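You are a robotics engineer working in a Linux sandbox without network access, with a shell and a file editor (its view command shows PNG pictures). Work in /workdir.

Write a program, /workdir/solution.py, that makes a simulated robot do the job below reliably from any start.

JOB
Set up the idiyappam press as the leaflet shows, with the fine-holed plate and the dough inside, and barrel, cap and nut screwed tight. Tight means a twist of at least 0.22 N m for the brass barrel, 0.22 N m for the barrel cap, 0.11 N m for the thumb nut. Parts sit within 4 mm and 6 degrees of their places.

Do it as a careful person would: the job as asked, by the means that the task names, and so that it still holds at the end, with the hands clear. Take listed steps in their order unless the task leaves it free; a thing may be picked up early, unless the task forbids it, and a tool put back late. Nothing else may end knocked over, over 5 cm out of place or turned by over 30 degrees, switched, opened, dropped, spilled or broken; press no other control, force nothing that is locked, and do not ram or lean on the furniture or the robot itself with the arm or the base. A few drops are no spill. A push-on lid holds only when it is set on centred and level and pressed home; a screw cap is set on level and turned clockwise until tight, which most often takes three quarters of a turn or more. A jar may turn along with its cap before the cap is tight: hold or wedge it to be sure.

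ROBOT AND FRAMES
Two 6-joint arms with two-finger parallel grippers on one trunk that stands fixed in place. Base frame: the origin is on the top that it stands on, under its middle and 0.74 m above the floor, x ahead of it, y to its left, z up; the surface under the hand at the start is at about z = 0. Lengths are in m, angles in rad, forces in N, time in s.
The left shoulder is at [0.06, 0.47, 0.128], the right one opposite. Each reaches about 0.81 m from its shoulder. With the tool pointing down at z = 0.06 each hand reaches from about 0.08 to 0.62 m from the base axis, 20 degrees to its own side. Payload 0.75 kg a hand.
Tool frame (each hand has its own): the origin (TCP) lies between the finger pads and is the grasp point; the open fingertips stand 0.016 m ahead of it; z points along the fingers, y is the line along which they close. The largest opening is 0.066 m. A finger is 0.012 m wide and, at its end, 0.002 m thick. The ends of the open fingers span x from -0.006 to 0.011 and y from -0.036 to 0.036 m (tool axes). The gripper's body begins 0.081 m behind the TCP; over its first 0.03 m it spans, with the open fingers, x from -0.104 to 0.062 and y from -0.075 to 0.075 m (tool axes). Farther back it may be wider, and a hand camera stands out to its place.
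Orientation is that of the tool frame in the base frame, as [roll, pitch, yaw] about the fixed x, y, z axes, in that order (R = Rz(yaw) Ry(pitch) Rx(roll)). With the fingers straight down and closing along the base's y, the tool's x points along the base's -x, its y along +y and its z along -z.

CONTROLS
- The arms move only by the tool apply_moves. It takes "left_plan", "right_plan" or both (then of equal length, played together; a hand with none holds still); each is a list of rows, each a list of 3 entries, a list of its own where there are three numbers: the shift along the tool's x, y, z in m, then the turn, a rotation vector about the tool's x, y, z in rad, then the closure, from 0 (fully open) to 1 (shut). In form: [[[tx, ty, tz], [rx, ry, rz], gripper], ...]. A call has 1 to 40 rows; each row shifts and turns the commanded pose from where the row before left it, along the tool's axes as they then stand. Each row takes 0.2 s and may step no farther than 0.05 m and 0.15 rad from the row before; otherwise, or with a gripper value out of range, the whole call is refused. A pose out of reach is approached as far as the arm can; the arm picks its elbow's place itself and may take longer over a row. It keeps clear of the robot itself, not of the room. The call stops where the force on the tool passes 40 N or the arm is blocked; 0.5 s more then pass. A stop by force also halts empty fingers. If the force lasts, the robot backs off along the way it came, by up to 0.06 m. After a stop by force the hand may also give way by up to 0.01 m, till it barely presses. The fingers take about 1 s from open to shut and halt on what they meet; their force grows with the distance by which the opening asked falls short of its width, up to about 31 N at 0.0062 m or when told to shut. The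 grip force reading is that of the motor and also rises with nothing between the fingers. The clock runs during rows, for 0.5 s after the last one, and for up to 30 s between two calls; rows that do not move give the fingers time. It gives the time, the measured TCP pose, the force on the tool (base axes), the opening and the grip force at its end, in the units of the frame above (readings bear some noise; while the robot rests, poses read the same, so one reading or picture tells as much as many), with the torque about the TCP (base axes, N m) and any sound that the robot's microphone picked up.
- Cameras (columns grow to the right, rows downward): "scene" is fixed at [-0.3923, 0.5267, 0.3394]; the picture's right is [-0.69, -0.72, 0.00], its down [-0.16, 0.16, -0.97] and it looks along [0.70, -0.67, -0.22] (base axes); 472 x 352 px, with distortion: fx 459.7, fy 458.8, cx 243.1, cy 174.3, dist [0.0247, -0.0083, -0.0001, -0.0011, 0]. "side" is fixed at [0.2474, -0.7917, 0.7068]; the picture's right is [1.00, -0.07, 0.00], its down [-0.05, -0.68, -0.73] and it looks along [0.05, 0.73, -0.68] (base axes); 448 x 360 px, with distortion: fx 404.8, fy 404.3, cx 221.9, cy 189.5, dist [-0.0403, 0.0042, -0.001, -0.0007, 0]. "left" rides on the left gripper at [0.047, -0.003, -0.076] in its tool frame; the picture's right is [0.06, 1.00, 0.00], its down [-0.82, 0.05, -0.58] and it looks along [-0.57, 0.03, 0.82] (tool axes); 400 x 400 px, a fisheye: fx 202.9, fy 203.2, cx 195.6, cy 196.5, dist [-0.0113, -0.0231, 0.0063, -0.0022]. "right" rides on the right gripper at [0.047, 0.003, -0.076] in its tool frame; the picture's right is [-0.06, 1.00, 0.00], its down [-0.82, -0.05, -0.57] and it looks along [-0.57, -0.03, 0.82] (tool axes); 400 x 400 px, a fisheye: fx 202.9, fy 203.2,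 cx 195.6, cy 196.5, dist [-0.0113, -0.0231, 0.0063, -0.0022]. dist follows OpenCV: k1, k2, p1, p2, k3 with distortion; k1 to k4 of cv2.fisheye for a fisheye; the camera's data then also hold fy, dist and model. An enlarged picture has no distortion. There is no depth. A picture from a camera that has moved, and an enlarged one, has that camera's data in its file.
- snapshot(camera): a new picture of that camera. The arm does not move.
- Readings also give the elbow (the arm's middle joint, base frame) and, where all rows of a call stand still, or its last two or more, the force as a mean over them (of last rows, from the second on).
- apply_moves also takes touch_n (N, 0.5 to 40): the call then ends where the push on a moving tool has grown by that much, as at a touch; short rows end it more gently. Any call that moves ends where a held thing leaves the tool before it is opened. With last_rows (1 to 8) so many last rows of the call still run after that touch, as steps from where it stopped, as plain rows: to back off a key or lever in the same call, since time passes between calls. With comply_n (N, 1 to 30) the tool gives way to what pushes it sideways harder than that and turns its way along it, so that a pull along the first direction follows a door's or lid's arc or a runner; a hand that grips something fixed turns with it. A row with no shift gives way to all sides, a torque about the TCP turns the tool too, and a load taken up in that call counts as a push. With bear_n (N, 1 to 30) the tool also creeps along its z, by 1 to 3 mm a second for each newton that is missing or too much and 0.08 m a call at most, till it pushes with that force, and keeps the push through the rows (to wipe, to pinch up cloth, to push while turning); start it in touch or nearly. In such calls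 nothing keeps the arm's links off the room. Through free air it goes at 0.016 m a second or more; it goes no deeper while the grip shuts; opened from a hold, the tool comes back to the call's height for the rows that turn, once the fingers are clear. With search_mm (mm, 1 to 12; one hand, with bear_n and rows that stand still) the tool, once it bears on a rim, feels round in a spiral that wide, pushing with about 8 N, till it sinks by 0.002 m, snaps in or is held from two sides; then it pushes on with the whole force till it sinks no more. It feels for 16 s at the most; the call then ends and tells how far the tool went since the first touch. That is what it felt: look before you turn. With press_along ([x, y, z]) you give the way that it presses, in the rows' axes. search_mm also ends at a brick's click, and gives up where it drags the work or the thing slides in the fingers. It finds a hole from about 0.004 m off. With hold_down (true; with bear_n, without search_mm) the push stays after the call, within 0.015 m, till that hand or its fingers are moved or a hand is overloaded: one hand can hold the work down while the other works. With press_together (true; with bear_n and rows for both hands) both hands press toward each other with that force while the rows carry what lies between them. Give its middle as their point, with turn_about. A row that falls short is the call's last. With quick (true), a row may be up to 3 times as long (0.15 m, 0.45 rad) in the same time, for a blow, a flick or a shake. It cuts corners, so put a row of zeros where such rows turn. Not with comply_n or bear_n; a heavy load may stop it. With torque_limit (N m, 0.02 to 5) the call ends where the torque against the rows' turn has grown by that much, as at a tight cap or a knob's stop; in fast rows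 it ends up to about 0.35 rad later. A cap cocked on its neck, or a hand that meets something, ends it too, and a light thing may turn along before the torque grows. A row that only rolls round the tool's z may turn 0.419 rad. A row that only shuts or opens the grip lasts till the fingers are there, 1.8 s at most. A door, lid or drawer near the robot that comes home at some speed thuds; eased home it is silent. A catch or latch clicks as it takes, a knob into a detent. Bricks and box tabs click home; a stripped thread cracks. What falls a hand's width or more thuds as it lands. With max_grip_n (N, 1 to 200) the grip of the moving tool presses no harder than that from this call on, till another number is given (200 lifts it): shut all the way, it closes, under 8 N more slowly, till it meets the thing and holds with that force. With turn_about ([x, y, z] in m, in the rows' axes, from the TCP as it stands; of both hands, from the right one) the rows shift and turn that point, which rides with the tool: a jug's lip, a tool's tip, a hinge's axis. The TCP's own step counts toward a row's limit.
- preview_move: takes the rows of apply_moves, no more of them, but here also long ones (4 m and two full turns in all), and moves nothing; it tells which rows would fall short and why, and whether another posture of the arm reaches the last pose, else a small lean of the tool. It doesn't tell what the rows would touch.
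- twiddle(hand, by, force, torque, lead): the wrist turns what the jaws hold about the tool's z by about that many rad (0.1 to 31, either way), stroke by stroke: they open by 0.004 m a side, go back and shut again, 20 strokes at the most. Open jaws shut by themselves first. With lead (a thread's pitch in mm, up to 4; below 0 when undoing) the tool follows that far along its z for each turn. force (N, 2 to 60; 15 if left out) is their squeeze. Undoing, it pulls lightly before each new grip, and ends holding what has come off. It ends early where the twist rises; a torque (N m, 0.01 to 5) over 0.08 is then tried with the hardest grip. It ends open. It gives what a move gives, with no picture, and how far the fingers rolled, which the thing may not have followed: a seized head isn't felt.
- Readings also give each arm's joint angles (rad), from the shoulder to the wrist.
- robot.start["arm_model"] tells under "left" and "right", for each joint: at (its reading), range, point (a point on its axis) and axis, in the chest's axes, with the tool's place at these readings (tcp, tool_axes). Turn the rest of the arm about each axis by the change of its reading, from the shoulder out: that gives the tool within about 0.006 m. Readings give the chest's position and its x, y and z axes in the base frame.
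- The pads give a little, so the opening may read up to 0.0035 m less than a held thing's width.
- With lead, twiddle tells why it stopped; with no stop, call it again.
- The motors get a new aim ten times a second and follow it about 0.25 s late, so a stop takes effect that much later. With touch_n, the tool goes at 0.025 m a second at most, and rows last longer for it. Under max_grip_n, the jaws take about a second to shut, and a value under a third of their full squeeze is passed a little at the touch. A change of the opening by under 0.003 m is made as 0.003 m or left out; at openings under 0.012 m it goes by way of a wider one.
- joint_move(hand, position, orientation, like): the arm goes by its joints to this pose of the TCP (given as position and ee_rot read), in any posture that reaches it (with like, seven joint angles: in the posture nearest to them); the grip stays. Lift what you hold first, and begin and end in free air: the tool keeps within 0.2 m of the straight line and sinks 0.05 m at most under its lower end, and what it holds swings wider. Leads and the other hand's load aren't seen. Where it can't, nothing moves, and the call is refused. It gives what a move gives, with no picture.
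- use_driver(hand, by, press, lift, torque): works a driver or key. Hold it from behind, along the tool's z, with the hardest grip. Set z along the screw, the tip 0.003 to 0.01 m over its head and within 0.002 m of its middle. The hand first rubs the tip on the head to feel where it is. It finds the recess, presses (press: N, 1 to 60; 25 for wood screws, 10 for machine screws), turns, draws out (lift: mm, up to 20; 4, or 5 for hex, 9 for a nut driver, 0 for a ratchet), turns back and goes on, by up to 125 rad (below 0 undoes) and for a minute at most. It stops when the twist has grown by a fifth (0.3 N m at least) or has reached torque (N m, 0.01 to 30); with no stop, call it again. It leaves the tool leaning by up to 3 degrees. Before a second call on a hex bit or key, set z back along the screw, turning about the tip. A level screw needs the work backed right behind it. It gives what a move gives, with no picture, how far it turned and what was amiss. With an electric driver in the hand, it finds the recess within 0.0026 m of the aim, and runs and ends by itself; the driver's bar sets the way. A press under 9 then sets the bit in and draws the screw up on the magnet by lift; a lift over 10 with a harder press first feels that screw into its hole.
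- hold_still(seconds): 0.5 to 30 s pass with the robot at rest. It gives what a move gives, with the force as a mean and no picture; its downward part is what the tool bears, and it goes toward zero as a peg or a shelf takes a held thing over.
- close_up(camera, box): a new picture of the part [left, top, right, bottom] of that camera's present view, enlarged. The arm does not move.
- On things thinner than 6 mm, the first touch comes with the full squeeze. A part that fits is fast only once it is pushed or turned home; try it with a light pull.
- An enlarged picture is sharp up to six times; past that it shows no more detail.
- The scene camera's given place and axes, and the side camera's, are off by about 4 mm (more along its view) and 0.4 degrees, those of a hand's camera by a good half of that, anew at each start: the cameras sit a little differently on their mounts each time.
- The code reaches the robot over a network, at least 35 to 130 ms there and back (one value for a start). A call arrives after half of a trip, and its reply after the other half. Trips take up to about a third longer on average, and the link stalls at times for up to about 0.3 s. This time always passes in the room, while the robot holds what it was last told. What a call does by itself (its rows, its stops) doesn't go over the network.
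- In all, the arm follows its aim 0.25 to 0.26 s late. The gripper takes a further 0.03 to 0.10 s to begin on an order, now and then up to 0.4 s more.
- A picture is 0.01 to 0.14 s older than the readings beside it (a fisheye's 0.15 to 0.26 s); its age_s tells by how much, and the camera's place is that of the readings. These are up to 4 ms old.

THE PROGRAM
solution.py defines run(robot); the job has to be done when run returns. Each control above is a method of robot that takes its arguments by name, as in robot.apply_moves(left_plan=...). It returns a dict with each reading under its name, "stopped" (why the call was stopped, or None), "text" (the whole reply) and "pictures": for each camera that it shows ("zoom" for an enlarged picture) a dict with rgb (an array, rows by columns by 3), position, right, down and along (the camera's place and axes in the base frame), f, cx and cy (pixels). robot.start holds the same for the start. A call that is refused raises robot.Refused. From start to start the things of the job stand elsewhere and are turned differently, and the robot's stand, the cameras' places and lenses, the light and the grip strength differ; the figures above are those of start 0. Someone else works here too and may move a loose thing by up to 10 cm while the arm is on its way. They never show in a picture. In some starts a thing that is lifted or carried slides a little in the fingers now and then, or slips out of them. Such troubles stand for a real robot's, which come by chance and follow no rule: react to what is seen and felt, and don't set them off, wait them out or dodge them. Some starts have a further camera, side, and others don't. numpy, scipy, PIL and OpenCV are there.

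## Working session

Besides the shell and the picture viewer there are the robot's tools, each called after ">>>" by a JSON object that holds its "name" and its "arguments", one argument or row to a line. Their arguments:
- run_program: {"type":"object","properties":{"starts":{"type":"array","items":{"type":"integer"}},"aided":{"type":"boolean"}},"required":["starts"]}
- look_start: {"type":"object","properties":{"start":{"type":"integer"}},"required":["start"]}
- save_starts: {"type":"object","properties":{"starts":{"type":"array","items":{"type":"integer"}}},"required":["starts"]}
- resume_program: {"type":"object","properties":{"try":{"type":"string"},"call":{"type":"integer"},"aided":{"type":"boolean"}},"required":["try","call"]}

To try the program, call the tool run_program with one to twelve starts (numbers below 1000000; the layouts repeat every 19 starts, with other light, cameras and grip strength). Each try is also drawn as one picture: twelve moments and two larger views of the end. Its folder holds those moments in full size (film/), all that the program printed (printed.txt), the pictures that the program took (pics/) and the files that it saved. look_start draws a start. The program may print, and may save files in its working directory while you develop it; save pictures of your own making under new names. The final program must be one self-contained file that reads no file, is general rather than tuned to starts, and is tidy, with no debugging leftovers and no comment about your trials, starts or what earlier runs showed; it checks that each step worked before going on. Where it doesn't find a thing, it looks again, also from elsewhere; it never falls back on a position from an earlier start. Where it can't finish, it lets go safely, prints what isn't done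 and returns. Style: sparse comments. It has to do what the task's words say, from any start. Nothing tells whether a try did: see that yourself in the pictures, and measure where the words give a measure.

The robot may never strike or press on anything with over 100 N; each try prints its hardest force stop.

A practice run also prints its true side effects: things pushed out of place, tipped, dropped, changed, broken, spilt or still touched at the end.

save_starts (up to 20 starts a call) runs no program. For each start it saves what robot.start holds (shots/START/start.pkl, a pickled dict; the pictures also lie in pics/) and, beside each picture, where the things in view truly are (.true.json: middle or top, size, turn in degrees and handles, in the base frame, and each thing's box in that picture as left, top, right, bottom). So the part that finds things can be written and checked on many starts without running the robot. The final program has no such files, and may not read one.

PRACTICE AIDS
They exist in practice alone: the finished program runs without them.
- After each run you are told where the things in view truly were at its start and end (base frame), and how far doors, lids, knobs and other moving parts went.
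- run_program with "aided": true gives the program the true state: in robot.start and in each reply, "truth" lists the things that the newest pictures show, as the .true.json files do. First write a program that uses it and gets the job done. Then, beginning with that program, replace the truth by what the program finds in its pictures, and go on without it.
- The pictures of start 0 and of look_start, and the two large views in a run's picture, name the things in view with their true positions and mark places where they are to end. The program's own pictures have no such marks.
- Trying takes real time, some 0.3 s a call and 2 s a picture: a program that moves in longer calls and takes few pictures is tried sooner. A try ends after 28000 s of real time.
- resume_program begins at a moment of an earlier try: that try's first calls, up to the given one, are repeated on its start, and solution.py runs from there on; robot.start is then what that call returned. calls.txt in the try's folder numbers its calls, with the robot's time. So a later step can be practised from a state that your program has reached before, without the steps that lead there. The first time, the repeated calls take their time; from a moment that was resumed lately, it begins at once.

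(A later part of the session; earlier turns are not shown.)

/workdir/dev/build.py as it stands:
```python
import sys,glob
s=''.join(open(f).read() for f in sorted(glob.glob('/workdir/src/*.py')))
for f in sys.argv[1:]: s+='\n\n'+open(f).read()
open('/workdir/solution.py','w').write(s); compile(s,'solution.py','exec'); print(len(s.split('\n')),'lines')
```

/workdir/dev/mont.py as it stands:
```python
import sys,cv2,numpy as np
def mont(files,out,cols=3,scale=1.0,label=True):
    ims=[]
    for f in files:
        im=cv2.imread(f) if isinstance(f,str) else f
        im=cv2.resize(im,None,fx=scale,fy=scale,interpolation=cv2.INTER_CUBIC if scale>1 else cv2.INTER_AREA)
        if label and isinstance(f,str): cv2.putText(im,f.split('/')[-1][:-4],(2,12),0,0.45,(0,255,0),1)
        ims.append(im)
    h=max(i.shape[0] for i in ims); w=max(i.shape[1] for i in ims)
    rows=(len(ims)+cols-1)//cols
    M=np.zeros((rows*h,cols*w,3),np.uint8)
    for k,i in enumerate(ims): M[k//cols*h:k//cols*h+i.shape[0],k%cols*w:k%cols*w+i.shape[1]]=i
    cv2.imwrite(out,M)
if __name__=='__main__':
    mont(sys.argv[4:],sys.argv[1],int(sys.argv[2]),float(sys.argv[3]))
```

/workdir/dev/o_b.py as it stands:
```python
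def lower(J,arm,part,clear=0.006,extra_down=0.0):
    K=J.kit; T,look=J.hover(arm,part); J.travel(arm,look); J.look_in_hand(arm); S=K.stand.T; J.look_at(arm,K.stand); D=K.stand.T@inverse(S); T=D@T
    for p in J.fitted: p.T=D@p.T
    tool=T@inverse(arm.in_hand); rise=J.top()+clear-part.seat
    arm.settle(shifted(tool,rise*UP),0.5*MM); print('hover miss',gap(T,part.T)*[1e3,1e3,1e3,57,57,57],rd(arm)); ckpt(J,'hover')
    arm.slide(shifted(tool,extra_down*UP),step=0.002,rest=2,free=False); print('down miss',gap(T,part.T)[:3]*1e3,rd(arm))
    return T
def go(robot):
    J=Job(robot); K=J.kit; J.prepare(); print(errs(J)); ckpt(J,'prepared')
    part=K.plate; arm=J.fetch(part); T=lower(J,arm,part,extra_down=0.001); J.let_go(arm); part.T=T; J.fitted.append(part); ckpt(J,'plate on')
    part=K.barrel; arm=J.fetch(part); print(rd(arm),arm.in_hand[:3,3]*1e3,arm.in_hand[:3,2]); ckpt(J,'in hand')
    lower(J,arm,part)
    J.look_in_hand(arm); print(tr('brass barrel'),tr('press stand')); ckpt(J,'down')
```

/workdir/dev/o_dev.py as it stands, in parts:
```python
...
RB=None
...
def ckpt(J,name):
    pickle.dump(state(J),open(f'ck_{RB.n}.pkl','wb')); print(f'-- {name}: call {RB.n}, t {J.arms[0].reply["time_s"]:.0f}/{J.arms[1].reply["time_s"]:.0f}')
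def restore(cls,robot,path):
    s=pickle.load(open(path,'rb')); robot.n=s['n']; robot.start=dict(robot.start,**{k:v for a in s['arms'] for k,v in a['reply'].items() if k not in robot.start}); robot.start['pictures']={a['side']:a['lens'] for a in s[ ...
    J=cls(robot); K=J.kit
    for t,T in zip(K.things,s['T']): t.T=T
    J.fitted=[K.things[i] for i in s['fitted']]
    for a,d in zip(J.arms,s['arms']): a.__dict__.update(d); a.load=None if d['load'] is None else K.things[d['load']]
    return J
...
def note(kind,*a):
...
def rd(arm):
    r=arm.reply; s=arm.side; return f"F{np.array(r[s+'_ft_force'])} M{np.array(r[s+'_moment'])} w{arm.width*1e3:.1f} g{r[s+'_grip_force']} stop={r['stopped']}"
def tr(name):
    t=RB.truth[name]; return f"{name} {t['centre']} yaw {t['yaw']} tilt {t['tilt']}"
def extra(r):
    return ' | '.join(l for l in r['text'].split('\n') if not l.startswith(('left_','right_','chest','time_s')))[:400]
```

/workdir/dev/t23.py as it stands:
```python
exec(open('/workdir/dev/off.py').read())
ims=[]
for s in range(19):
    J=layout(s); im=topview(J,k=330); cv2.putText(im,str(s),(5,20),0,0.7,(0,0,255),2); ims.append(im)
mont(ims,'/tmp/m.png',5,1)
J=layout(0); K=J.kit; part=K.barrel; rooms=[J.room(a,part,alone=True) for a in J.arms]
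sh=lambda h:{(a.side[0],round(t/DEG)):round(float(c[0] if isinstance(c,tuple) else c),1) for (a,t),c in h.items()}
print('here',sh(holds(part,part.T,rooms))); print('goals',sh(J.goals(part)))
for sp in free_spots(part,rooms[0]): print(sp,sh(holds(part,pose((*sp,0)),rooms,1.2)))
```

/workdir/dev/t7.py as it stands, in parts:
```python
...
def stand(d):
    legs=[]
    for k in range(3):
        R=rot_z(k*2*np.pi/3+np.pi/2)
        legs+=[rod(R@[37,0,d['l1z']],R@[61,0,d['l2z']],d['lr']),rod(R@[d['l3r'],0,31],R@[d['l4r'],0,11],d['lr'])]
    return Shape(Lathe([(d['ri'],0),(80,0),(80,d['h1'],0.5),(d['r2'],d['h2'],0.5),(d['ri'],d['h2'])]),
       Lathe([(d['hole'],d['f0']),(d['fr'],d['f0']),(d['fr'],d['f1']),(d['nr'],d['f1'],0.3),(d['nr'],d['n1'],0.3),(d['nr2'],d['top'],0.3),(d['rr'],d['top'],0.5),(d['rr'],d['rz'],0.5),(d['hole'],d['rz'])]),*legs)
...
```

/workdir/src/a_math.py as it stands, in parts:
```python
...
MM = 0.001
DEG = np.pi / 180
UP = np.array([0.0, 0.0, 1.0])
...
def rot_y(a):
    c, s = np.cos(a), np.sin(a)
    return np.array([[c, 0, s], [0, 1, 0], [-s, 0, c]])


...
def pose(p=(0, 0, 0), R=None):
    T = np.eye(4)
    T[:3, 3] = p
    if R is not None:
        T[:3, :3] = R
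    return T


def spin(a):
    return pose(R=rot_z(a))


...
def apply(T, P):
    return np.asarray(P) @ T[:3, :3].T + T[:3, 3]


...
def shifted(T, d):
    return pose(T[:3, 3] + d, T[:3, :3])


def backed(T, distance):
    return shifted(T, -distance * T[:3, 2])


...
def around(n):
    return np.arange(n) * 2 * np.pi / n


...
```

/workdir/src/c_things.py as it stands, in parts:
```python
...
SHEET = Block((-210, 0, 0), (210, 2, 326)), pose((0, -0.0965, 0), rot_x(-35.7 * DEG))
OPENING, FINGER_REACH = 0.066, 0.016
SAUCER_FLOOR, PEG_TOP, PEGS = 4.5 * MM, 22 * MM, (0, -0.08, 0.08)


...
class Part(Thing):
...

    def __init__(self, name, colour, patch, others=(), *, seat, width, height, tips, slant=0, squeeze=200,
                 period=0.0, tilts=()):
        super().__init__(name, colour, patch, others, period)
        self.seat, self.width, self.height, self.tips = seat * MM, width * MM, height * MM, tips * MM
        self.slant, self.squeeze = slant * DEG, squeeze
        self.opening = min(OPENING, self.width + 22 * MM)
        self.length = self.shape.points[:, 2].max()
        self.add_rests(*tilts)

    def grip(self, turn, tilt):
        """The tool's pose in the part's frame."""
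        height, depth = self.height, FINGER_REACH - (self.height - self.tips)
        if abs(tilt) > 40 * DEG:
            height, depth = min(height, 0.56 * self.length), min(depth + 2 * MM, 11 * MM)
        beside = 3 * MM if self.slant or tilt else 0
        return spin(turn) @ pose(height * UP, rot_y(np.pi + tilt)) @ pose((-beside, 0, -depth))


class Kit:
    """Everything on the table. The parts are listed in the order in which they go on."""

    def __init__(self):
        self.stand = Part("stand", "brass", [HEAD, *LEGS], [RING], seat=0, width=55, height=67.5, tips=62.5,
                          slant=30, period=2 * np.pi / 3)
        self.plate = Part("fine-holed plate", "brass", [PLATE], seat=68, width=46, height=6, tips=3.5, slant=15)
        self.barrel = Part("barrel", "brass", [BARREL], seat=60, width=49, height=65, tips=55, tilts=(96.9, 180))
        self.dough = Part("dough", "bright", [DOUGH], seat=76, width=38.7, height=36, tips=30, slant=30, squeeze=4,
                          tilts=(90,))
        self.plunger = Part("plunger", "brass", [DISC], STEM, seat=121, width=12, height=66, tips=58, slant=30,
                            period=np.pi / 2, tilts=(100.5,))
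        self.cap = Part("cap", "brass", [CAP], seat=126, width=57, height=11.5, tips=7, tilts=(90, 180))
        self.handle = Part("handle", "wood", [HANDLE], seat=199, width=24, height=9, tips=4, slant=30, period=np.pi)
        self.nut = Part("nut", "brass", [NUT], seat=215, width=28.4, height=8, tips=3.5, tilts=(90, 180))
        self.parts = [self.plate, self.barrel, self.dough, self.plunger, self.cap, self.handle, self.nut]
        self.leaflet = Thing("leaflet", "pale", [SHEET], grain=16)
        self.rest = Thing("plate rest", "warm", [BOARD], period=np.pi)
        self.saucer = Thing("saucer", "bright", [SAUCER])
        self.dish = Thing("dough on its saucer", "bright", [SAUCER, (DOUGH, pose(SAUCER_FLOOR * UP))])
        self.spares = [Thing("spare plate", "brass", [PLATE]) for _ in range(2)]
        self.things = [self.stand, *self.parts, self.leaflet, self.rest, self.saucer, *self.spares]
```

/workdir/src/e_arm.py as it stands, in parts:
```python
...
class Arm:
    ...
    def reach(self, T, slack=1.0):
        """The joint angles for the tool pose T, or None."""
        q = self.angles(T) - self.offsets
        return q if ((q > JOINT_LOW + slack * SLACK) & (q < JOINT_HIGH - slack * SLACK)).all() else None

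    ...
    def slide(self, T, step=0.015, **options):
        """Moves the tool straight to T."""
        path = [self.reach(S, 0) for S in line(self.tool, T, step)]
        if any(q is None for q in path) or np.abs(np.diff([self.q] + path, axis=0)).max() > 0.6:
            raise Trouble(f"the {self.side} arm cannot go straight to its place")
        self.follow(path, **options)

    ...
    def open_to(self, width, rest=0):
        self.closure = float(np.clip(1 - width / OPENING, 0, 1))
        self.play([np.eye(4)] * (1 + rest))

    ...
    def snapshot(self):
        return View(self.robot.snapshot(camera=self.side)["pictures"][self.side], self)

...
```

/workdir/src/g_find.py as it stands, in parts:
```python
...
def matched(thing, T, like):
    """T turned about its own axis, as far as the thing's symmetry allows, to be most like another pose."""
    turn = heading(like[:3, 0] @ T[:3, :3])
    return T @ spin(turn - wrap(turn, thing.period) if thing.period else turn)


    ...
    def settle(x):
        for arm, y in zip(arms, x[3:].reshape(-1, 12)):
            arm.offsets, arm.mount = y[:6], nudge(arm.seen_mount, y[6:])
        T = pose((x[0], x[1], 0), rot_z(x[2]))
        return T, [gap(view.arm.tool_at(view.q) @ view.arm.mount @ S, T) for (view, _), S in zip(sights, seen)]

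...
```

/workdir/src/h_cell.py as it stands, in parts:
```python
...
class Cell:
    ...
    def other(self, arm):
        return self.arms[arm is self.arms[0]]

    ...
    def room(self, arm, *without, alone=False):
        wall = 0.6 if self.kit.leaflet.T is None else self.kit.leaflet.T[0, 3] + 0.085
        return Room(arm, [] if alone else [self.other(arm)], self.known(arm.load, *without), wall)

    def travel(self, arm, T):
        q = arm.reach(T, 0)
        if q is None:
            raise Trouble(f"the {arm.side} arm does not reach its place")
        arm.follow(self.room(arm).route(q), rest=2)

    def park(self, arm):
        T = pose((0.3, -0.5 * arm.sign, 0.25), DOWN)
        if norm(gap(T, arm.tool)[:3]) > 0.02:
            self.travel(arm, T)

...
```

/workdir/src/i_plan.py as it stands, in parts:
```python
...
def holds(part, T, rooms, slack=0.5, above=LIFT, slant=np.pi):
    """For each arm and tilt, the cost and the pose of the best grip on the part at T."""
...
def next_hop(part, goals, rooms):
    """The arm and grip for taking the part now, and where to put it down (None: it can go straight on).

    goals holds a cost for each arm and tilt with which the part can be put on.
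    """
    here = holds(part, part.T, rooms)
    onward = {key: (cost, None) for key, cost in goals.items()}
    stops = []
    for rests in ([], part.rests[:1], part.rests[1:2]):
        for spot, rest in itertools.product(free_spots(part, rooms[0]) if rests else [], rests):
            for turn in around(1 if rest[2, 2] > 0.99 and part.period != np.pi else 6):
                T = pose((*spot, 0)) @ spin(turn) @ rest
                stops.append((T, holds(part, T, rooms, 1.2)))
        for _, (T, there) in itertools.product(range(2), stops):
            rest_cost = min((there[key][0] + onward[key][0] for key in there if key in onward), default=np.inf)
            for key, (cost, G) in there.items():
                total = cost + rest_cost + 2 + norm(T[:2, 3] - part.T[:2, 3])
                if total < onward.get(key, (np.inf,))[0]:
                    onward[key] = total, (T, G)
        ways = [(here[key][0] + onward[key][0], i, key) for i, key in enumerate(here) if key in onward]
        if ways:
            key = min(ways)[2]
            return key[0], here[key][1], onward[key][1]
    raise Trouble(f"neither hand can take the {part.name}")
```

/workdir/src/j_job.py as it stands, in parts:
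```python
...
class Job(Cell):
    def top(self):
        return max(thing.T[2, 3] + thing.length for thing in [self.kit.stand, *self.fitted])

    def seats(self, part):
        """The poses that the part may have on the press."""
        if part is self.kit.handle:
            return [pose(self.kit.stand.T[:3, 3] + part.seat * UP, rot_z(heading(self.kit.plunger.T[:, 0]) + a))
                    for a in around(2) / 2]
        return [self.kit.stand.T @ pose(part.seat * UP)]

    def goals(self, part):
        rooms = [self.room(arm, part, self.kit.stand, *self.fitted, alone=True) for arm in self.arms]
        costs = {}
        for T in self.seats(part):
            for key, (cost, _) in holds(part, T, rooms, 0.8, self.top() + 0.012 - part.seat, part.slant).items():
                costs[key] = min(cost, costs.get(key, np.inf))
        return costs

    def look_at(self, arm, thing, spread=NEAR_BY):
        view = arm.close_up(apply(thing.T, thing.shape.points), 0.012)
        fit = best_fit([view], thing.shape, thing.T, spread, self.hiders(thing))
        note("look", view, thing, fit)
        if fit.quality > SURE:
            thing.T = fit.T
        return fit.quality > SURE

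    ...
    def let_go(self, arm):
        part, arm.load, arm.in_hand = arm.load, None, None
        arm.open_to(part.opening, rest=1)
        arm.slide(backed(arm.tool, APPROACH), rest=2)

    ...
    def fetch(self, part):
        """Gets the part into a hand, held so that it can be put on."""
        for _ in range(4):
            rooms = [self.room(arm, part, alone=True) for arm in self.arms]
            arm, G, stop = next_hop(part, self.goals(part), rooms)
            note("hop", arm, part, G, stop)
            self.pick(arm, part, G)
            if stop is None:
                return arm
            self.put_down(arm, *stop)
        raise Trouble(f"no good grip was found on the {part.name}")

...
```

View /tmp/m.png

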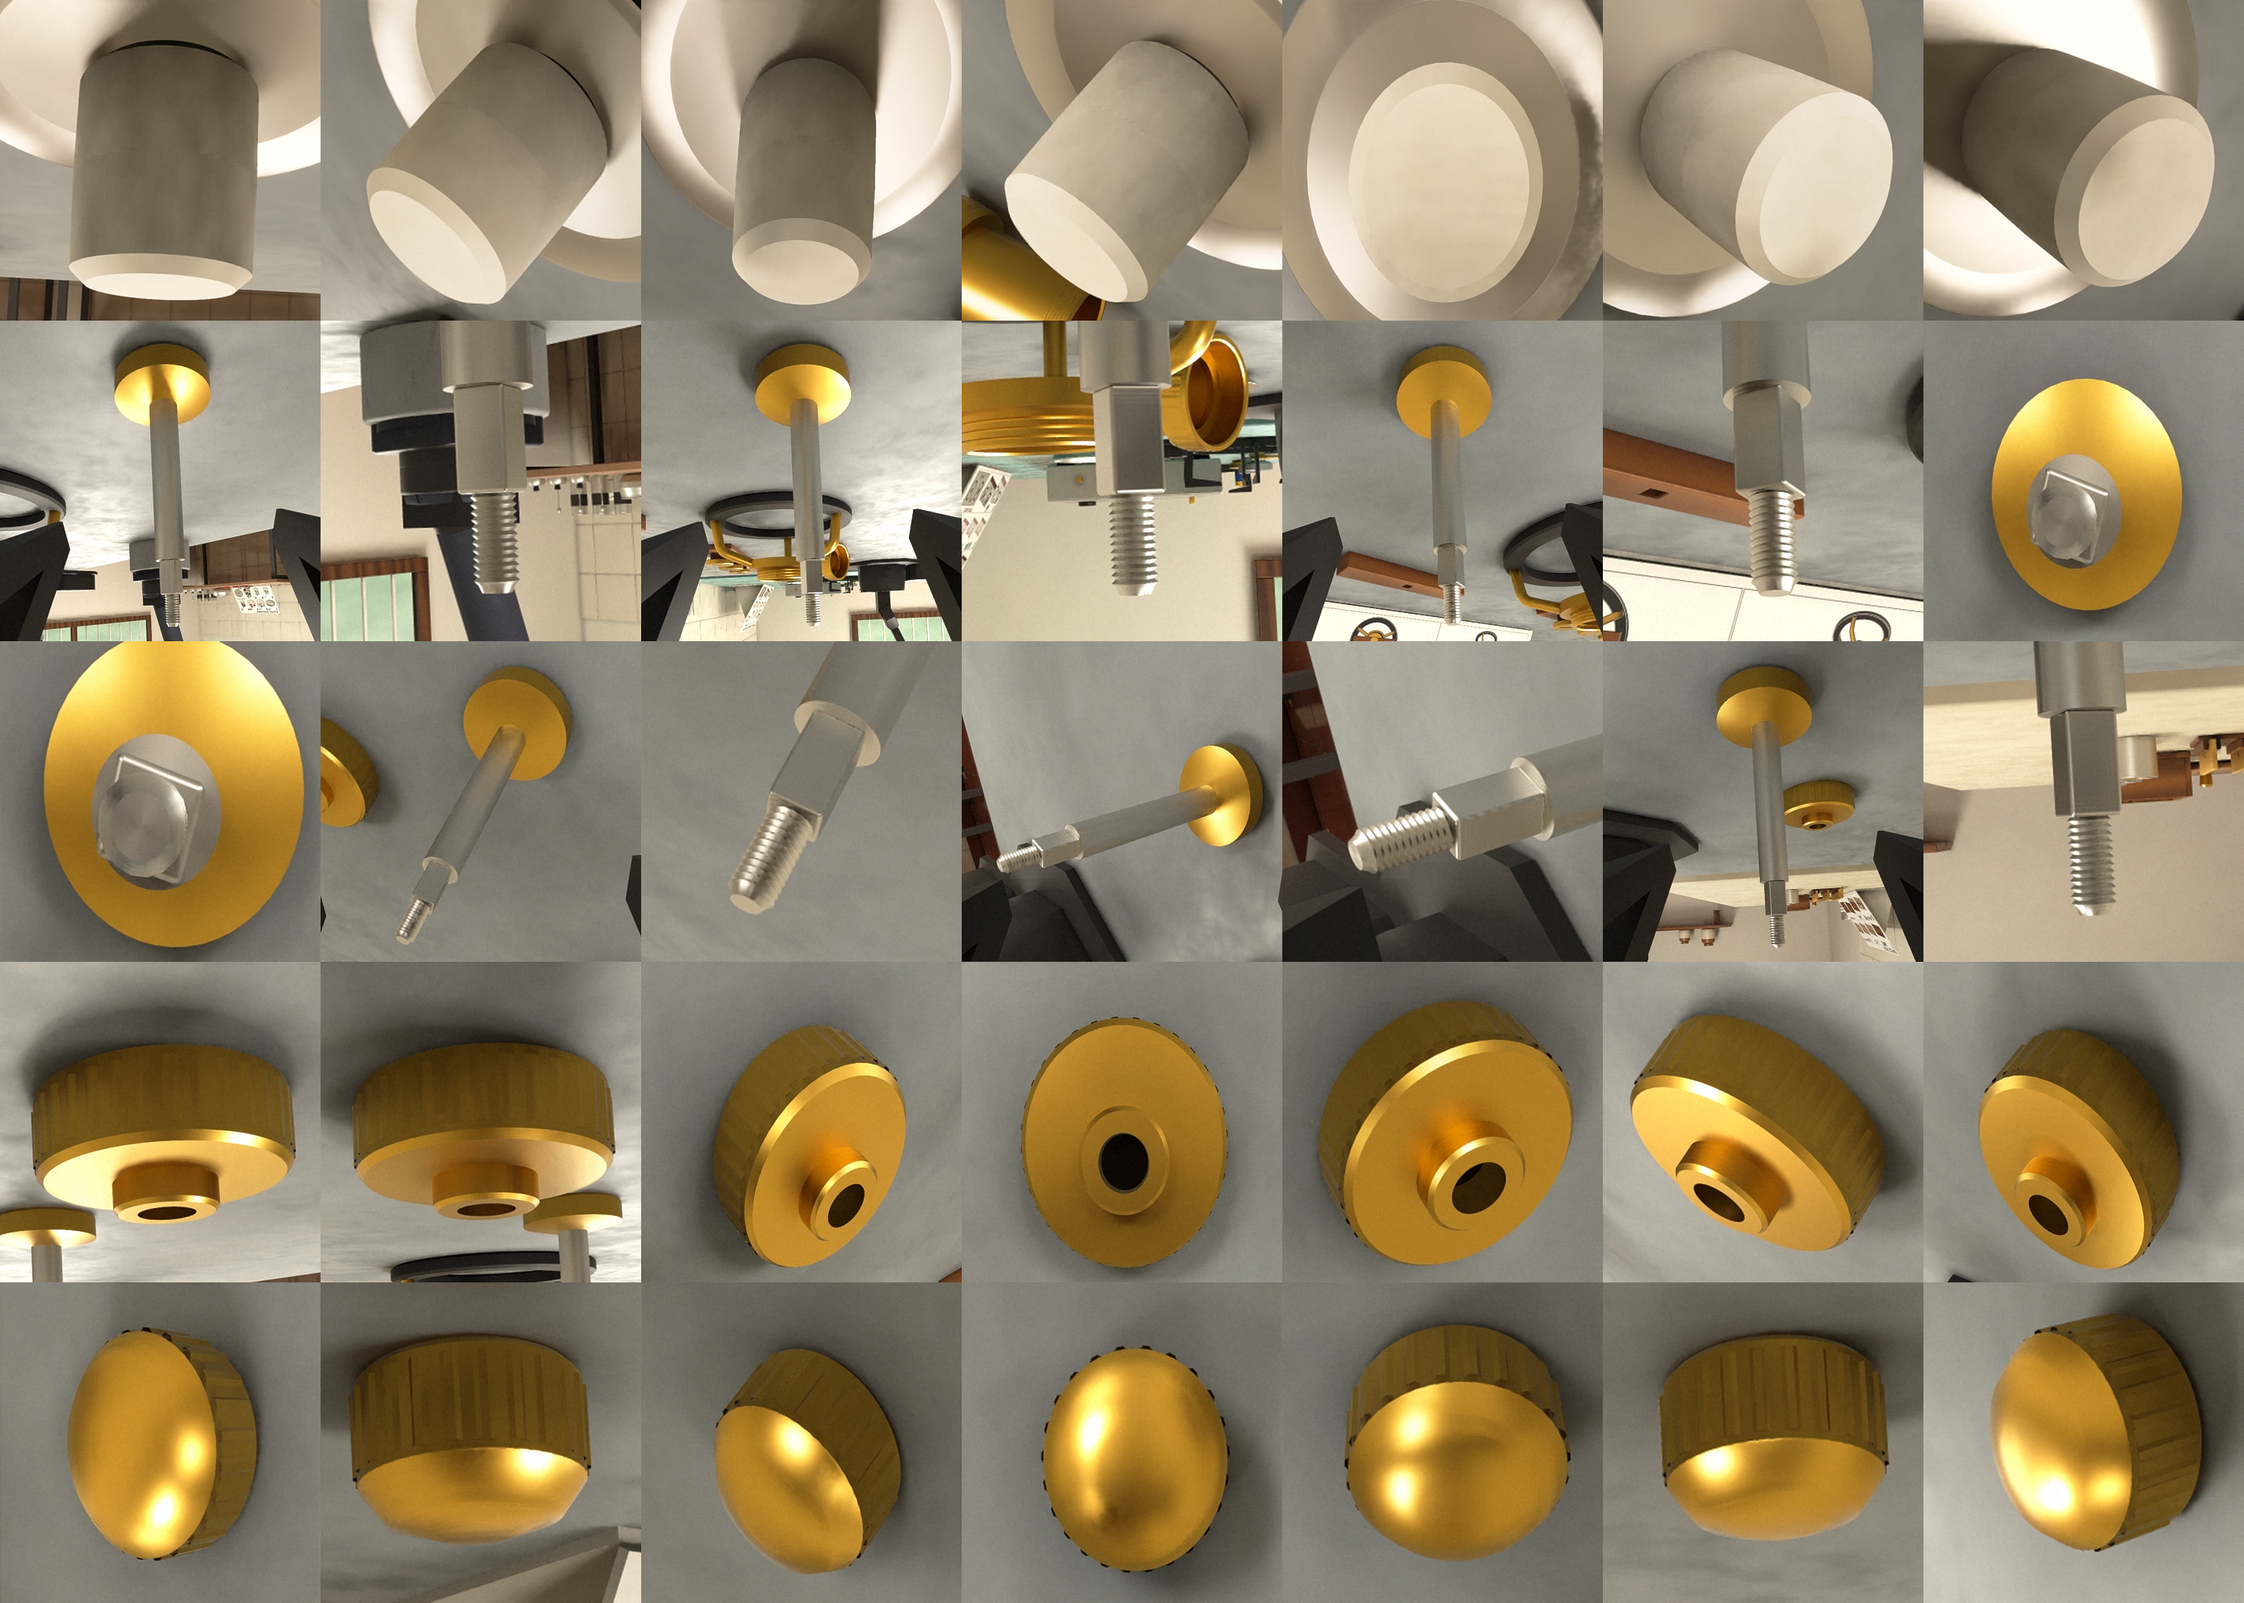

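```bash
cd /workdir && sed -i "s/    if 'leaflet' not in T: T\['leaflet'\]=.*/    if s==10: T=pickle.load(open('\/workdir\/runs\/011_start29\/rec.pkl','rb'))[1]/" dev/off.py && rm /tmp/m.png && python3 dev/t23.py
```

```text
here {('l', 90): 0.2, ('l', -90): 0.2, ('l', -105): 0.2, ('l', 105): 0.3, ('l', -75): 0.6, ('l', 75): 0.6, ('l', 60): 1.2, ('l', 45): 1.9}
goals {('r', 0): 0.1}
[0.14 0.  ] {('l', 30): 0.9, ('l', 15): 0.9, ('l', -30): 0.9, ('l', 45): 1.5, ('l', -45): 1.5, ('l', -60): 2.3, ('r', 30): 1.2, ('r', 15): 0.9, ('r', -30): 0.9, ('r', -45): 1.6}
[ 0.46 -0.02] {('l', -30): 1.0, ('l', 30): 1.1, ('l', -45): 1.7, ('l', -60): 3.4, ('r', -15): 0.7, ('r', 15): 0.8, ('r', -30): 0.9, ('r', 30): 1.0, ('r', 45): 1.8, ('r', -45): 1.5, ('r', -60): 2.5}
[0.18 0.05] {('l', 15): 0.4, ('l', -15): 0.4, ('l', 30): 0.8, ('l', -30): 0.8, ('l', 45): 1.5, ('l', -45): 1.4, ('l', -60): 2.3, ('r', 15): 0.6, ('r', -15): 0.7, ('r', 30): 1.2, ('r', -30): 0.9, ('r', -45): 1.6}
[ 0.12 -0.06] {('l', 30): 1.3, ('l', -30): 1.2, ('l', -45): 1.6, ('l', 45): 1.7, ('l', -60): 2.3, ('r', 30): 1.0, ('r', -30): 0.9, ('r', 15): 0.9, ('r', -45): 1.6, ('r', 45): 2.0, ('r', -60): 2.7}
[0.12 0.06] {('l', 30): 0.9, ('l', -30): 0.9, ('l', 15): 0.9, ('l', 45): 1.5, ('l', -45): 1.5, ('l', -60): 2.3, ('r', 30): 1.2, ('r', -30): 1.2, ('r', -45): 1.5, ('r', -60): 2.5}
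[0.24 0.08] {('l', 0): 0.0, ('l', -15): 0.4, ('l', 15): 0.4, ('l', 30): 0.8, ('l', -30): 0.8, ('l', 45): 1.7, ('l', -45): 1.4, ('l', -60): 2.3, ('r', -15): 0.6, ('r', 15): 0.6, ('r', -30): 0.9, ('r', 30): 1.3, ('r', -45): 2.1}
[0.3  0.09] {('l', 0): 0.0, ('l', -15): 0.4, ('l', 15): 0.4, ('l', 30): 0.8, ('l', -30): 0.8, ('l', -45): 1.5, ('l', 45): 2.6, ('l', -60): 2.4, ('r', -15): 0.8, ('r', -30): 0.9, ('r', 30): 1.3, ('r', 15): 1.0, ('r', -45): 1.8, ('r', 45): 2.0, ('r', -60): 2.9}
[0.17 0.11] {('l', 15): 0.4, ('l', -15): 0.4, ('l', 0): 0.4, ('l', 30): 0.8, ('l', -30): 0.8, ('l', 45): 1.5, ('l', -45): 1.5, ('l', -60): 2.3, ('r', 30): 1.1, ('r', -30): 1.1, ('r', -45): 1.5, ('r', -60): 2.4}
[0.1  0.12] {('l', 30): 0.9, ('l', -30): 0.9, ('l', 45): 1.5, ('l', -45): 1.5, ('l', -60): 2.3, ('r', 45): 1.8, ('r', -45): 1.8, ('r', -60): 2.4}
[ 0.11 -0.12] {('l', -45): 1.9, ('l', -60): 2.6, ('r', 15): 0.7, ('r', 30): 0.9, ('r', -30): 0.9, ('r', -15): 0.9, ('r', -45): 1.6, ('r', 45): 2.3, ('r', -60): 3.2}
[0.26 0.14] {('l', 0): 0.0, ('l', 15): 0.4, ('l', -15): 0.4, ('l', 30): 0.8, ('l', -30): 0.8, ('l', -45): 1.5, ('l', 45): 1.8, ('l', -60): 2.4, ('r', -30): 1.1, ('r', 30): 1.2, ('r', -45): 1.6, ('r', -60): 2.7}
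[0.14 0.17] {('l', 15): 0.4, ('l', -15): 0.4, ('l', 30): 0.9, ('l', -30): 0.9, ('l', 45): 1.5, ('l', -45): 1.6, ('l', -60): 2.4, ('r', 45): 1.9, ('r', -45): 2.0, ('r', -60): 2.5}
[ 0.15 -0.17] {('l', -45): 2.8, ('r', 15): 0.4, ('r', -15): 0.4, ('r', 0): 0.5, ('r', 30): 1.2, ('r', -30): 0.9, ('r', 45): 2.3, ('r', -45): 2.1, ('r', -60): 3.2}
[0.3  0.19] {('l', 0): 0.0, ('l', 15): 0.4, ('l', -15): 0.4, ('l', 30): 0.8, ('l', -30): 0.8, ('l', -45): 1.5, ('l', 45): 1.6, ('l', -60): 3.1, ('r', -45): 1.9, ('r', 45): 2.0, ('r', -60): 2.7}
[ 0.1  -0.21] {('l', -60): 3.5, ('r', 15): 0.5, ('r', -15): 0.6, ('r', 30): 0.9, ('r', -30): 0.9, ('r', -45): 1.7, ('r', 45): 2.4, ('r', -60): 2.9}
[ 0.17 -0.23] {('r', 0): 0.1, ('r', 15): 0.4, ('r', -15): 0.5, ('r', 30): 0.9, ('r', -30): 1.2}
```

View /tmp/m.png

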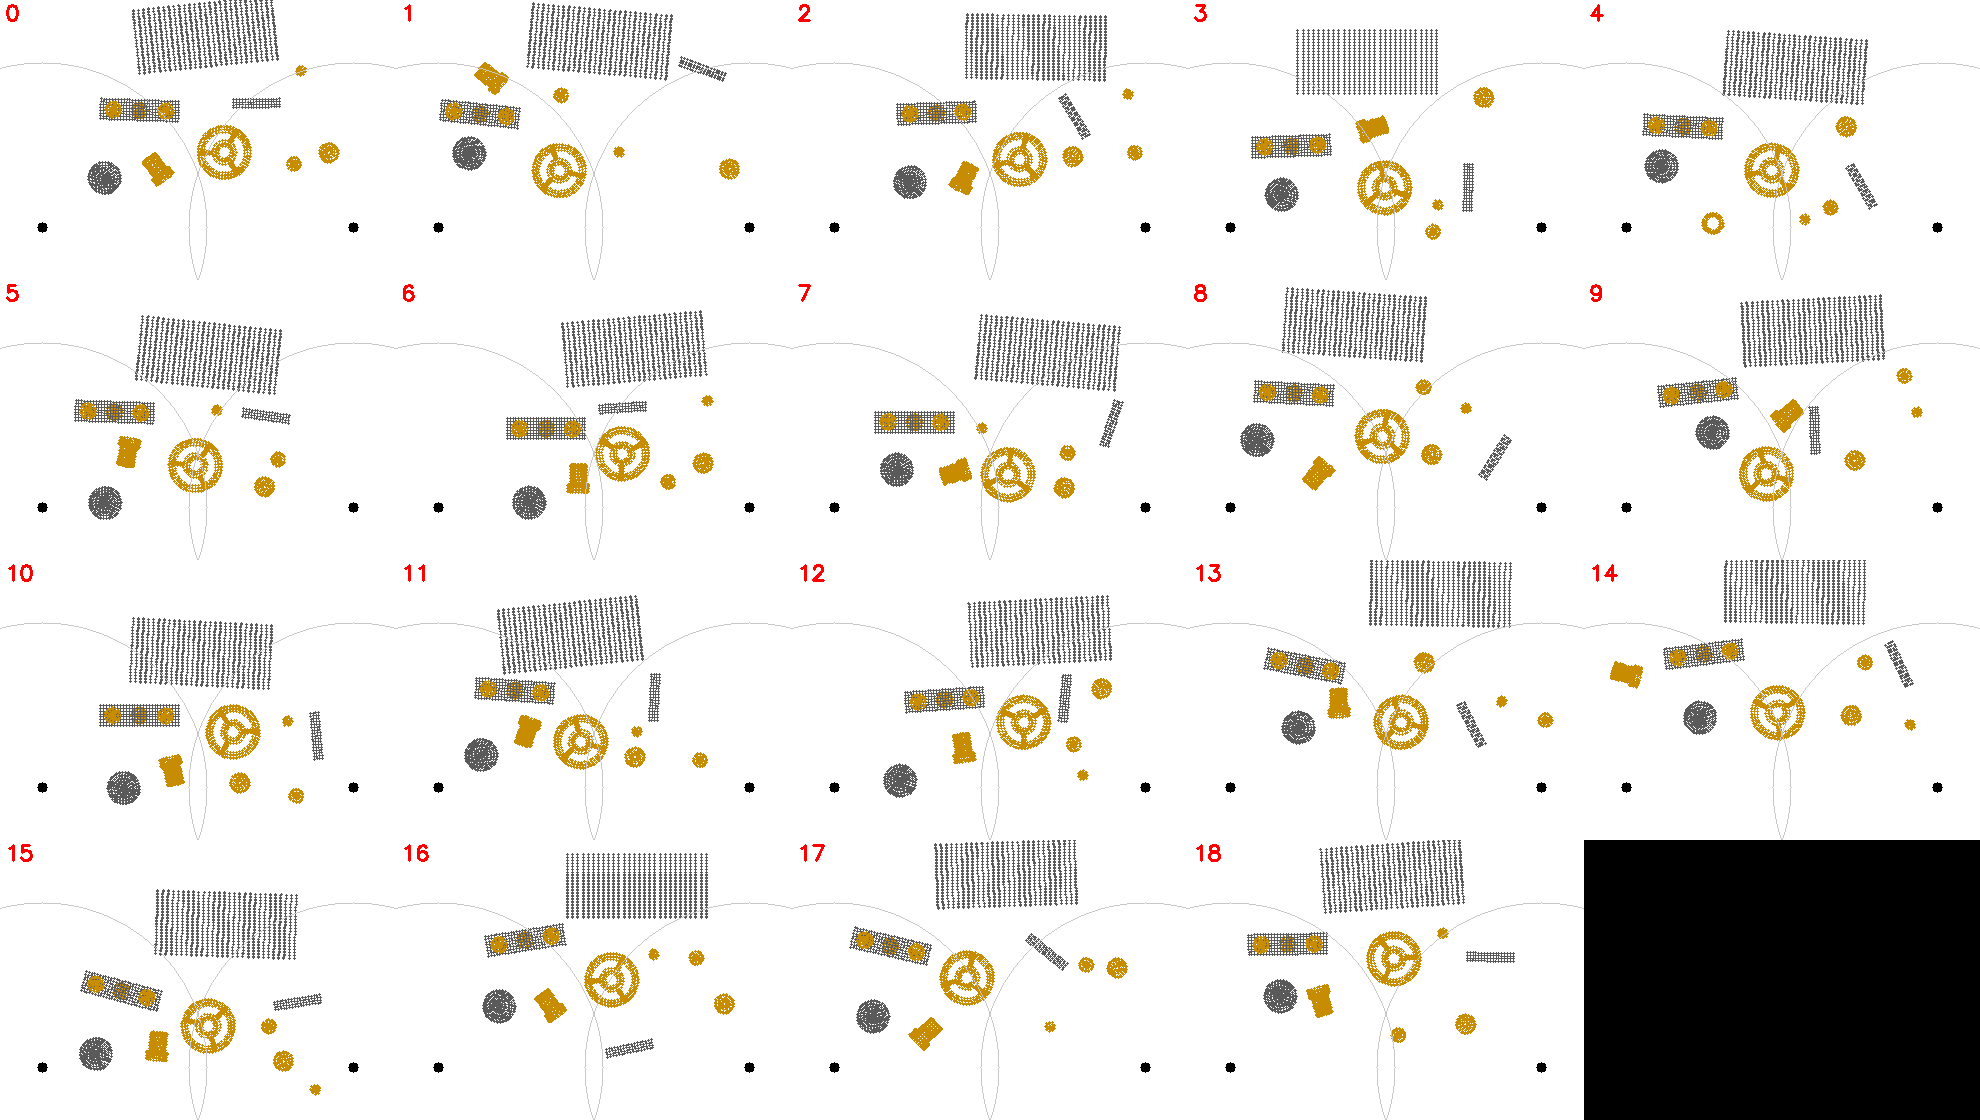

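```bash
cd /workdir && python3 - <<'E'
s=open('/workdir/src/c_things.py').read()
s=s.replace("height=65, tips=55, tilts=(96.9, 180))","height=65, tips=55, slant=75,\n                           tilts=(96.9, 180))")
s=s.replace("beside = 3 * MM if self.slant or tilt else 0","beside = 3 * MM if tilt or not self.torque else 0")
s=s.replace("slant=0, squeeze=200,\n                 period=0.0, tilts=()):","slant=0, squeeze=200,\n                 rim=0, torque=0.0, period=0.0, tilts=()):")
s=s.replace("self.slant, self.squeeze = slant * DEG, squeeze","self.slant, self.squeeze, self.rim, self.torque = slant * DEG, squeeze, rim * MM, torque")
s=s.replace("tips=3.5, slant=15)","tips=3.5, slant=15,\n                          rim=72)").replace("slant=30, squeeze=4,\n                          tilts","slant=30, squeeze=4,\n                          rim=140, tilts").replace("slant=75,\n                           tilts","slant=75,\n                           torque=0.22, tilts").replace("tips=7, tilts","tips=7, torque=0.22, tilts").replace("tips=3.5, tilts","tips=3.5, torque=0.11, tilts")
s=s.replace('''        return spin(turn) @ pose(height * UP, rot_y(np.pi + tilt)) @ pose((-beside, 0, -depth))
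''','''        return spin(turn) @ pose(height * UP, rot_y(np.pi + tilt)) @ pose((-beside, 0, -depth))

    def drop(self, G):
        """How far above its seat the part has to be let go, for the fingers to stay off the rim round it."""
        tips = apply(G, FINGER_END)[:, 2].min()
        return max(self.rim + 1.5 * MM - tips - self.seat, 0)
''')
s=s.replace("OPENING, FINGER_REACH = 0.066, 0.016\n","OPENING, FINGER_REACH = 0.066, 0.016\nFINGER_END = np.array([(-2 * MM, 0, FINGER_REACH), (9 * MM, 0, FINGER_REACH)])\n")
open('/workdir/src/c_things.py','w').write(s)
s=open('/workdir/src/i_plan.py').read()
s=s.replace("itertools.product(range(2), stops)","itertools.product(range(3), stops)")
open('/workdir/src/i_plan.py','w').write(s)
s=open('/workdir/src/j_job.py').read()
s=s.replace('''        rooms = [self.room(arm, part, self.kit.stand, *self.fitted, alone=True) for arm in self.arms]
        costs = {}
        for T in self.seats(part):
            for key, (cost, _) in holds(part, T, rooms, 0.8, self.top() + 0.012 - part.seat, part.slant).items():''','''        rooms = [self.room(arm, part, alone=True) for arm in self.arms]
        costs, rise = {}, part.drop(part.grip(0, 0)) + 0.008
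        for T in self.seats(part):
            above = self.top() + 0.012 - part.seat - rise
            for key, (cost, _) in holds(part, shifted(T, rise * UP), rooms, 0.8, above, part.slant).items():''')
open('/workdir/src/j_job.py','w').write(s)
s=open('/workdir/dev/o_b.py').read()
a=s.index("    J=Job(robot)"); b=s.index("    part=K.barrel")
s=s[:a]+"    J=restore(Job,robot,'/workdir/runs/017_start0/ck_80.pkl'); K=J.kit\n"+s[b:]
s+='''    J.let_go(arm); J.look_at(arm,part); print(tr('brass barrel'),tr('press stand')); ckpt(J,'released')
'''
s=s.replace("    lower(J,arm,part)\n","    lower(J,arm,part,extra_down=0.003)\n")
open('/workdir/dev/o_b.py','w').write(s)
E
python3 dev/build.py dev/o_dev.py dev/o_b.py
```

```text
1393 lines
```

>>> {"name": "resume_program", "arguments": {
  "try": "017_start0",
  "call": 80,
  "aided": true
}}

```text
start 0: the program ran to its end; ended at 189 s after 25 calls; force stops 0; side effects: none; picture: runs/018_start0/film.png
truly, at the start (base frame, m): press stand middle [0.288, -0.08, 0.036], turned -119.0 degrees; fine-holed plate middle [0.416, 0.177, 0.026], turned -92.0 degrees; dough roll middle [0.211, 0.283, 0.027], turned -58.0 degrees; brass plunger middle [0.253, -0.29, 0.053], turned 158.0 degrees; cross handle middle [0.437, -0.178, 0.008], turned -89.0 degrees; brass barrel middle [0.24, 0.124, 0.029], turned 37.0 degrees; barrel cap middle [0.287, -0.397, 0.012], turned 59.0 degrees; thumb nut middle [0.536, -0.312, 0.01], turned -102.0 degrees; slotted plate middle [0.413, 0.097, 0.026], turned -62.0 degrees; plate rest middle [0.416, 0.177, 0.011], turned -92.0 degrees; star plate middle [0.418, 0.257, 0.026], turned -92.0 degrees; leaflet middle [0.645, -0.022, 0.133], turned -84.0 degrees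; steel saucer middle [0.211, 0.283, 0.006], turned -58.0 degrees
truly, at the end (base frame, m): press stand middle [0.288, -0.08, 0.036], turned -119.0 degrees; fine-holed plate middle [0.288, -0.081, 0.072], turned -107.0 degrees; dough roll middle [0.211, 0.283, 0.027], turned -58.0 degrees; brass plunger middle [0.253, -0.29, 0.053], turned 158.0 degrees; cross handle middle [0.437, -0.178, 0.008], turned -89.0 degrees; brass barrel middle [0.288, -0.08, 0.108], turned 61.0 degrees; barrel cap middle [0.287, -0.397, 0.012], turned 59.0 degrees; thumb nut middle [0.536, -0.312, 0.01], turned -102.0 degrees; slotted plate middle [0.413, 0.097, 0.026], turned -62.0 degrees; plate rest middle [0.416, 0.177, 0.011], turned -92.0 degrees; leaflet middle [0.645, -0.022, 0.133], turned -84.0 degrees; star plate middle [0.418, 0.257, 0.026], turned -92.0 degrees; steel saucer middle [0.211, 0.283, 0.006], turned -58.0 degrees
hop barrel left tilt 60 None
 look barrel q0.70 d [-0.3 -0.3 -1.3  0.7 -1.   0.3] err [ 1.2 -0.2 -0.6] #83
 look barrel q0.69 d [ 0.2 -0.1  0.4 -0.6  0.8  0.1] err [ 1.3 -0.3 -0.9] #85
 grip miss [ 0.1 -0.4  0.2 -0.1  0.   0. ]
 look barrel q0.71 d [-0.1 -0.1  0.4 -0.2  0.2 -0.1] err [ 1.2 -0.4 -0.7] #88
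 hand barrel q0.66 d [ 1.1  0.4 -0.1  0.3 -0.4 -0. ] err [ 3.   0.9 -0.6] #91
F[ 1.  -0.3 -6.4] M[-0.06 -0.1   0.14] w48.5 g31.0 stop=None [-35.23   0.28  29.  ] [ 0.86  0.   -0.5 ]
-- in hand: call 91, t 166/83
 hand barrel q0.68 d [-0.  -0.  -1.5  0.2 -0.1 -0. ] err [ 2.4  0.9 -0.5] #93
 look stand q0.69 d [ 0.1  0.2  0.5 -0.  -0.3  0.3] err [ 1.7 -0.1  1.2] #94
hover miss [  0.08   0.8  -22.85   0.15   0.01   0.07] F[ 3.7 -6.2 -6.2] M[0.02 0.02 0.05] w48.5 g31.2 stop=None
-- hover: call 100, t 182/83
down miss [-0.13  0.49 -6.24] F[-2.1  5.3  3.6] M[ 0.09 -0.14 -0.09] w48.5 g30.9 stop=None
 hand barrel q0.67 d [-0.1  0.2 -0.2  0.3  0.2  0.1] err [ 1.7 -0.  -1.3] #102
brass barrel [0.288, -0.08, 0.108] yaw 61.0 tilt 0 press stand [0.288, -0.08, 0.036] yaw -119.0 tilt 0
-- down: call 102, t 185/83
 look barrel q0.63 d [-0.4 -0.6 -1.8  1.1 -0.5 -0.3] err [ 0.9 -1.4 -3.1] #105
brass barrel [0.288, -0.08, 0.108] yaw 61.0 tilt 0 press stand [0.288, -0.08, 0.036] yaw -119.0 tilt 0
-- released: call 105, t 189/83
```

```bash
cd /workdir && cat > dev/o_d.py <<'E'
def axial(J,arm,part,q6=0.0):
    J.park(J.other(arm)); arm.open_to(part.opening)
    opts=[(abs(q[5]-q6),i,G) for i,a in enumerate(around(24)) if (q:=arm.reach(part.T@(G:=part.grip(a,0)))) is not None]
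    G=min(opts)[2]; J.travel(arm,backed(part.T@G,0.05))
    for d in (0.02,0):
        b=part.T; J.look_at(arm,part); part.T=matched(part,part.T,b); arm.slide(backed(part.T@G,d),rest=2)
    arm.settle(part.T@G,0.7*MM); note('grip',arm,part,part.T@G); return G
def tw(arm,**k):
    q0=arm.q; z0=arm.tool[2,3]; t0=arm.reply['time_s']; arm.note(RB.twiddle(hand=arm.side,**k)); arm.aim=None
    print('twiddle',k,extra(arm.reply),rd(arm),'dq6 %.2f dz %.1f dt %.0f'%(arm.q[5]-q0[5],(arm.tool[2,3]-z0)*1e3,arm.reply['time_s']-t0)); arm.snapshot()
def go(robot):
    J=restore(Job,robot,'/workdir/runs/018_start0/ck_105.pkl'); K=J.kit; arm=J.arms[1]; part=K.barrel
    part.T=K.stand.T@pose(0.068*UP); J.fitted.append(part)
    axial(J,arm,part); ckpt(J,'axial')
    for i in range(3):
        tw(arm,by=6.28,force=25,torque=0.35,lead=3); print(tr('brass barrel'),tr('press stand'))
    ckpt(J,'screwed')
E
python3 dev/build.py dev/o_dev.py dev/o_d.py
```

```text
1397 lines
```

>>> {"name": "resume_program", "arguments": {
  "try": "018_start0",
  "call": 105,
  "aided": true
}}

```text
start 0: the program ran to its end; ended at 325 s after 19 calls; force stops 0; side effects: none; picture: runs/019_start0/film.png
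truly, at the start (base frame, m): press stand middle [0.288, -0.08, 0.036], turned -119.0 degrees; fine-holed plate middle [0.416, 0.177, 0.026], turned -92.0 degrees; dough roll middle [0.211, 0.283, 0.027], turned -58.0 degrees; brass plunger middle [0.253, -0.29, 0.053], turned 158.0 degrees; cross handle middle [0.437, -0.178, 0.008], turned -89.0 degrees; brass barrel middle [0.24, 0.124, 0.029], turned 37.0 degrees; barrel cap middle [0.287, -0.397, 0.012], turned 59.0 degrees; thumb nut middle [0.536, -0.312, 0.01], turned -102.0 degrees; slotted plate middle [0.413, 0.097, 0.026], turned -62.0 degrees; plate rest middle [0.416, 0.177, 0.011], turned -92.0 degrees; star plate middle [0.418, 0.257, 0.026], turned -92.0 degrees; leaflet middle [0.645, -0.022, 0.133], turned -84.0 degrees; steel saucer middle [0.211, 0.283, 0.006], turned -58.0 degrees
truly, at the end (base frame, m): press stand middle [0.288, -0.081, 0.036], turned -119.0 degrees; fine-holed plate middle [0.287, -0.081, 0.072], turned -108.0 degrees; dough roll middle [0.211, 0.283, 0.027], turned -58.0 degrees; brass plunger middle [0.253, -0.29, 0.053], turned 158.0 degrees; cross handle middle [0.437, -0.178, 0.008], turned -89.0 degrees; brass barrel middle [0.288, -0.081, 0.1], turned -119.0 degrees; barrel cap middle [0.287, -0.397, 0.012], turned 59.0 degrees; thumb nut middle [0.536, -0.312, 0.01], turned -102.0 degrees; slotted plate middle [0.413, 0.097, 0.026], turned -62.0 degrees; plate rest middle [0.416, 0.177, 0.011], turned -92.0 degrees; steel saucer middle [0.211, 0.283, 0.006], turned -58.0 degrees; star plate middle [0.418, 0.257, 0.026], turned -92.0 degrees; leaflet middle [0.645, -0.022, 0.133], turned -84.0 degrees; steel canister middle [0.69, 0.52, 0.068], turned -76.0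 degrees
 look barrel q0.56 d [-0.3 -1.4 -4.7 -0.5  1.5  7.9] err [ 2.6 -0.6 -4.1] #109
 look barrel q0.61 d [ 0.4 -0.   0.5 -0.3 -0.3 -9.7] err [ 2.9 -0.7 -3.5] #111
 grip miss [ 0.3 -0.7 -0.4 -0.2 -0.   0.1]
-- axial: call 118, t 194/208
twiddle {'by': 6.28, 'force': 25, 'torque': 0.35, 'lead': 3} fingers rolled: 6.283 | strokes: 4 F[-1.4 -3.  -1. ] M[ 0.17 -0.03  0.01] w65.7 g0.0 stop=None dq6 -0.01 dz -3.3 dt 30
brass barrel [0.288, -0.08, 0.105] yaw 63.0 tilt 0 press stand [0.288, -0.08, 0.036] yaw -119.0 tilt 0
twiddle {'by': 6.28, 'force': 25, 'torque': 0.35, 'lead': 3} fingers rolled: 6.283 | strokes: 4 F[ 0.6 -0.2  1. ] M[-0.08  0.09  0.  ] w65.9 g0.2 stop=None dq6 0.11 dz -0.1 dt 51
brass barrel [0.288, -0.08, 0.102] yaw 66.0 tilt 0 press stand [0.288, -0.08, 0.036] yaw -119.0 tilt 0
twiddle {'by': 6.28, 'force': 25, 'torque': 0.35, 'lead': 3} fingers rolled: 2.985 | strokes: 4 | stopped: the twist at the wrist rose to the torque asked for F[-1.3 -2.7 -1.9] M[ 0.18 -0.05  0.01] w65.9 g0.2 stop=the twist at the wrist rose to the torque asked for dq6 0.55 dz 3.8 dt 35
brass barrel [0.288, -0.081, 0.1] yaw -119.0 tilt 0 press stand [0.288, -0.081, 0.036] yaw -119.0 tilt 0
-- screwed: call 124, t 194/325
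```

```bash
cd /workdir && python3 dev/mont.py /tmp/m.png 3 1.4 runs/018_start0/v105*.png runs/019_start0/v1{09,11}*.png
```

```text
(no output)
```

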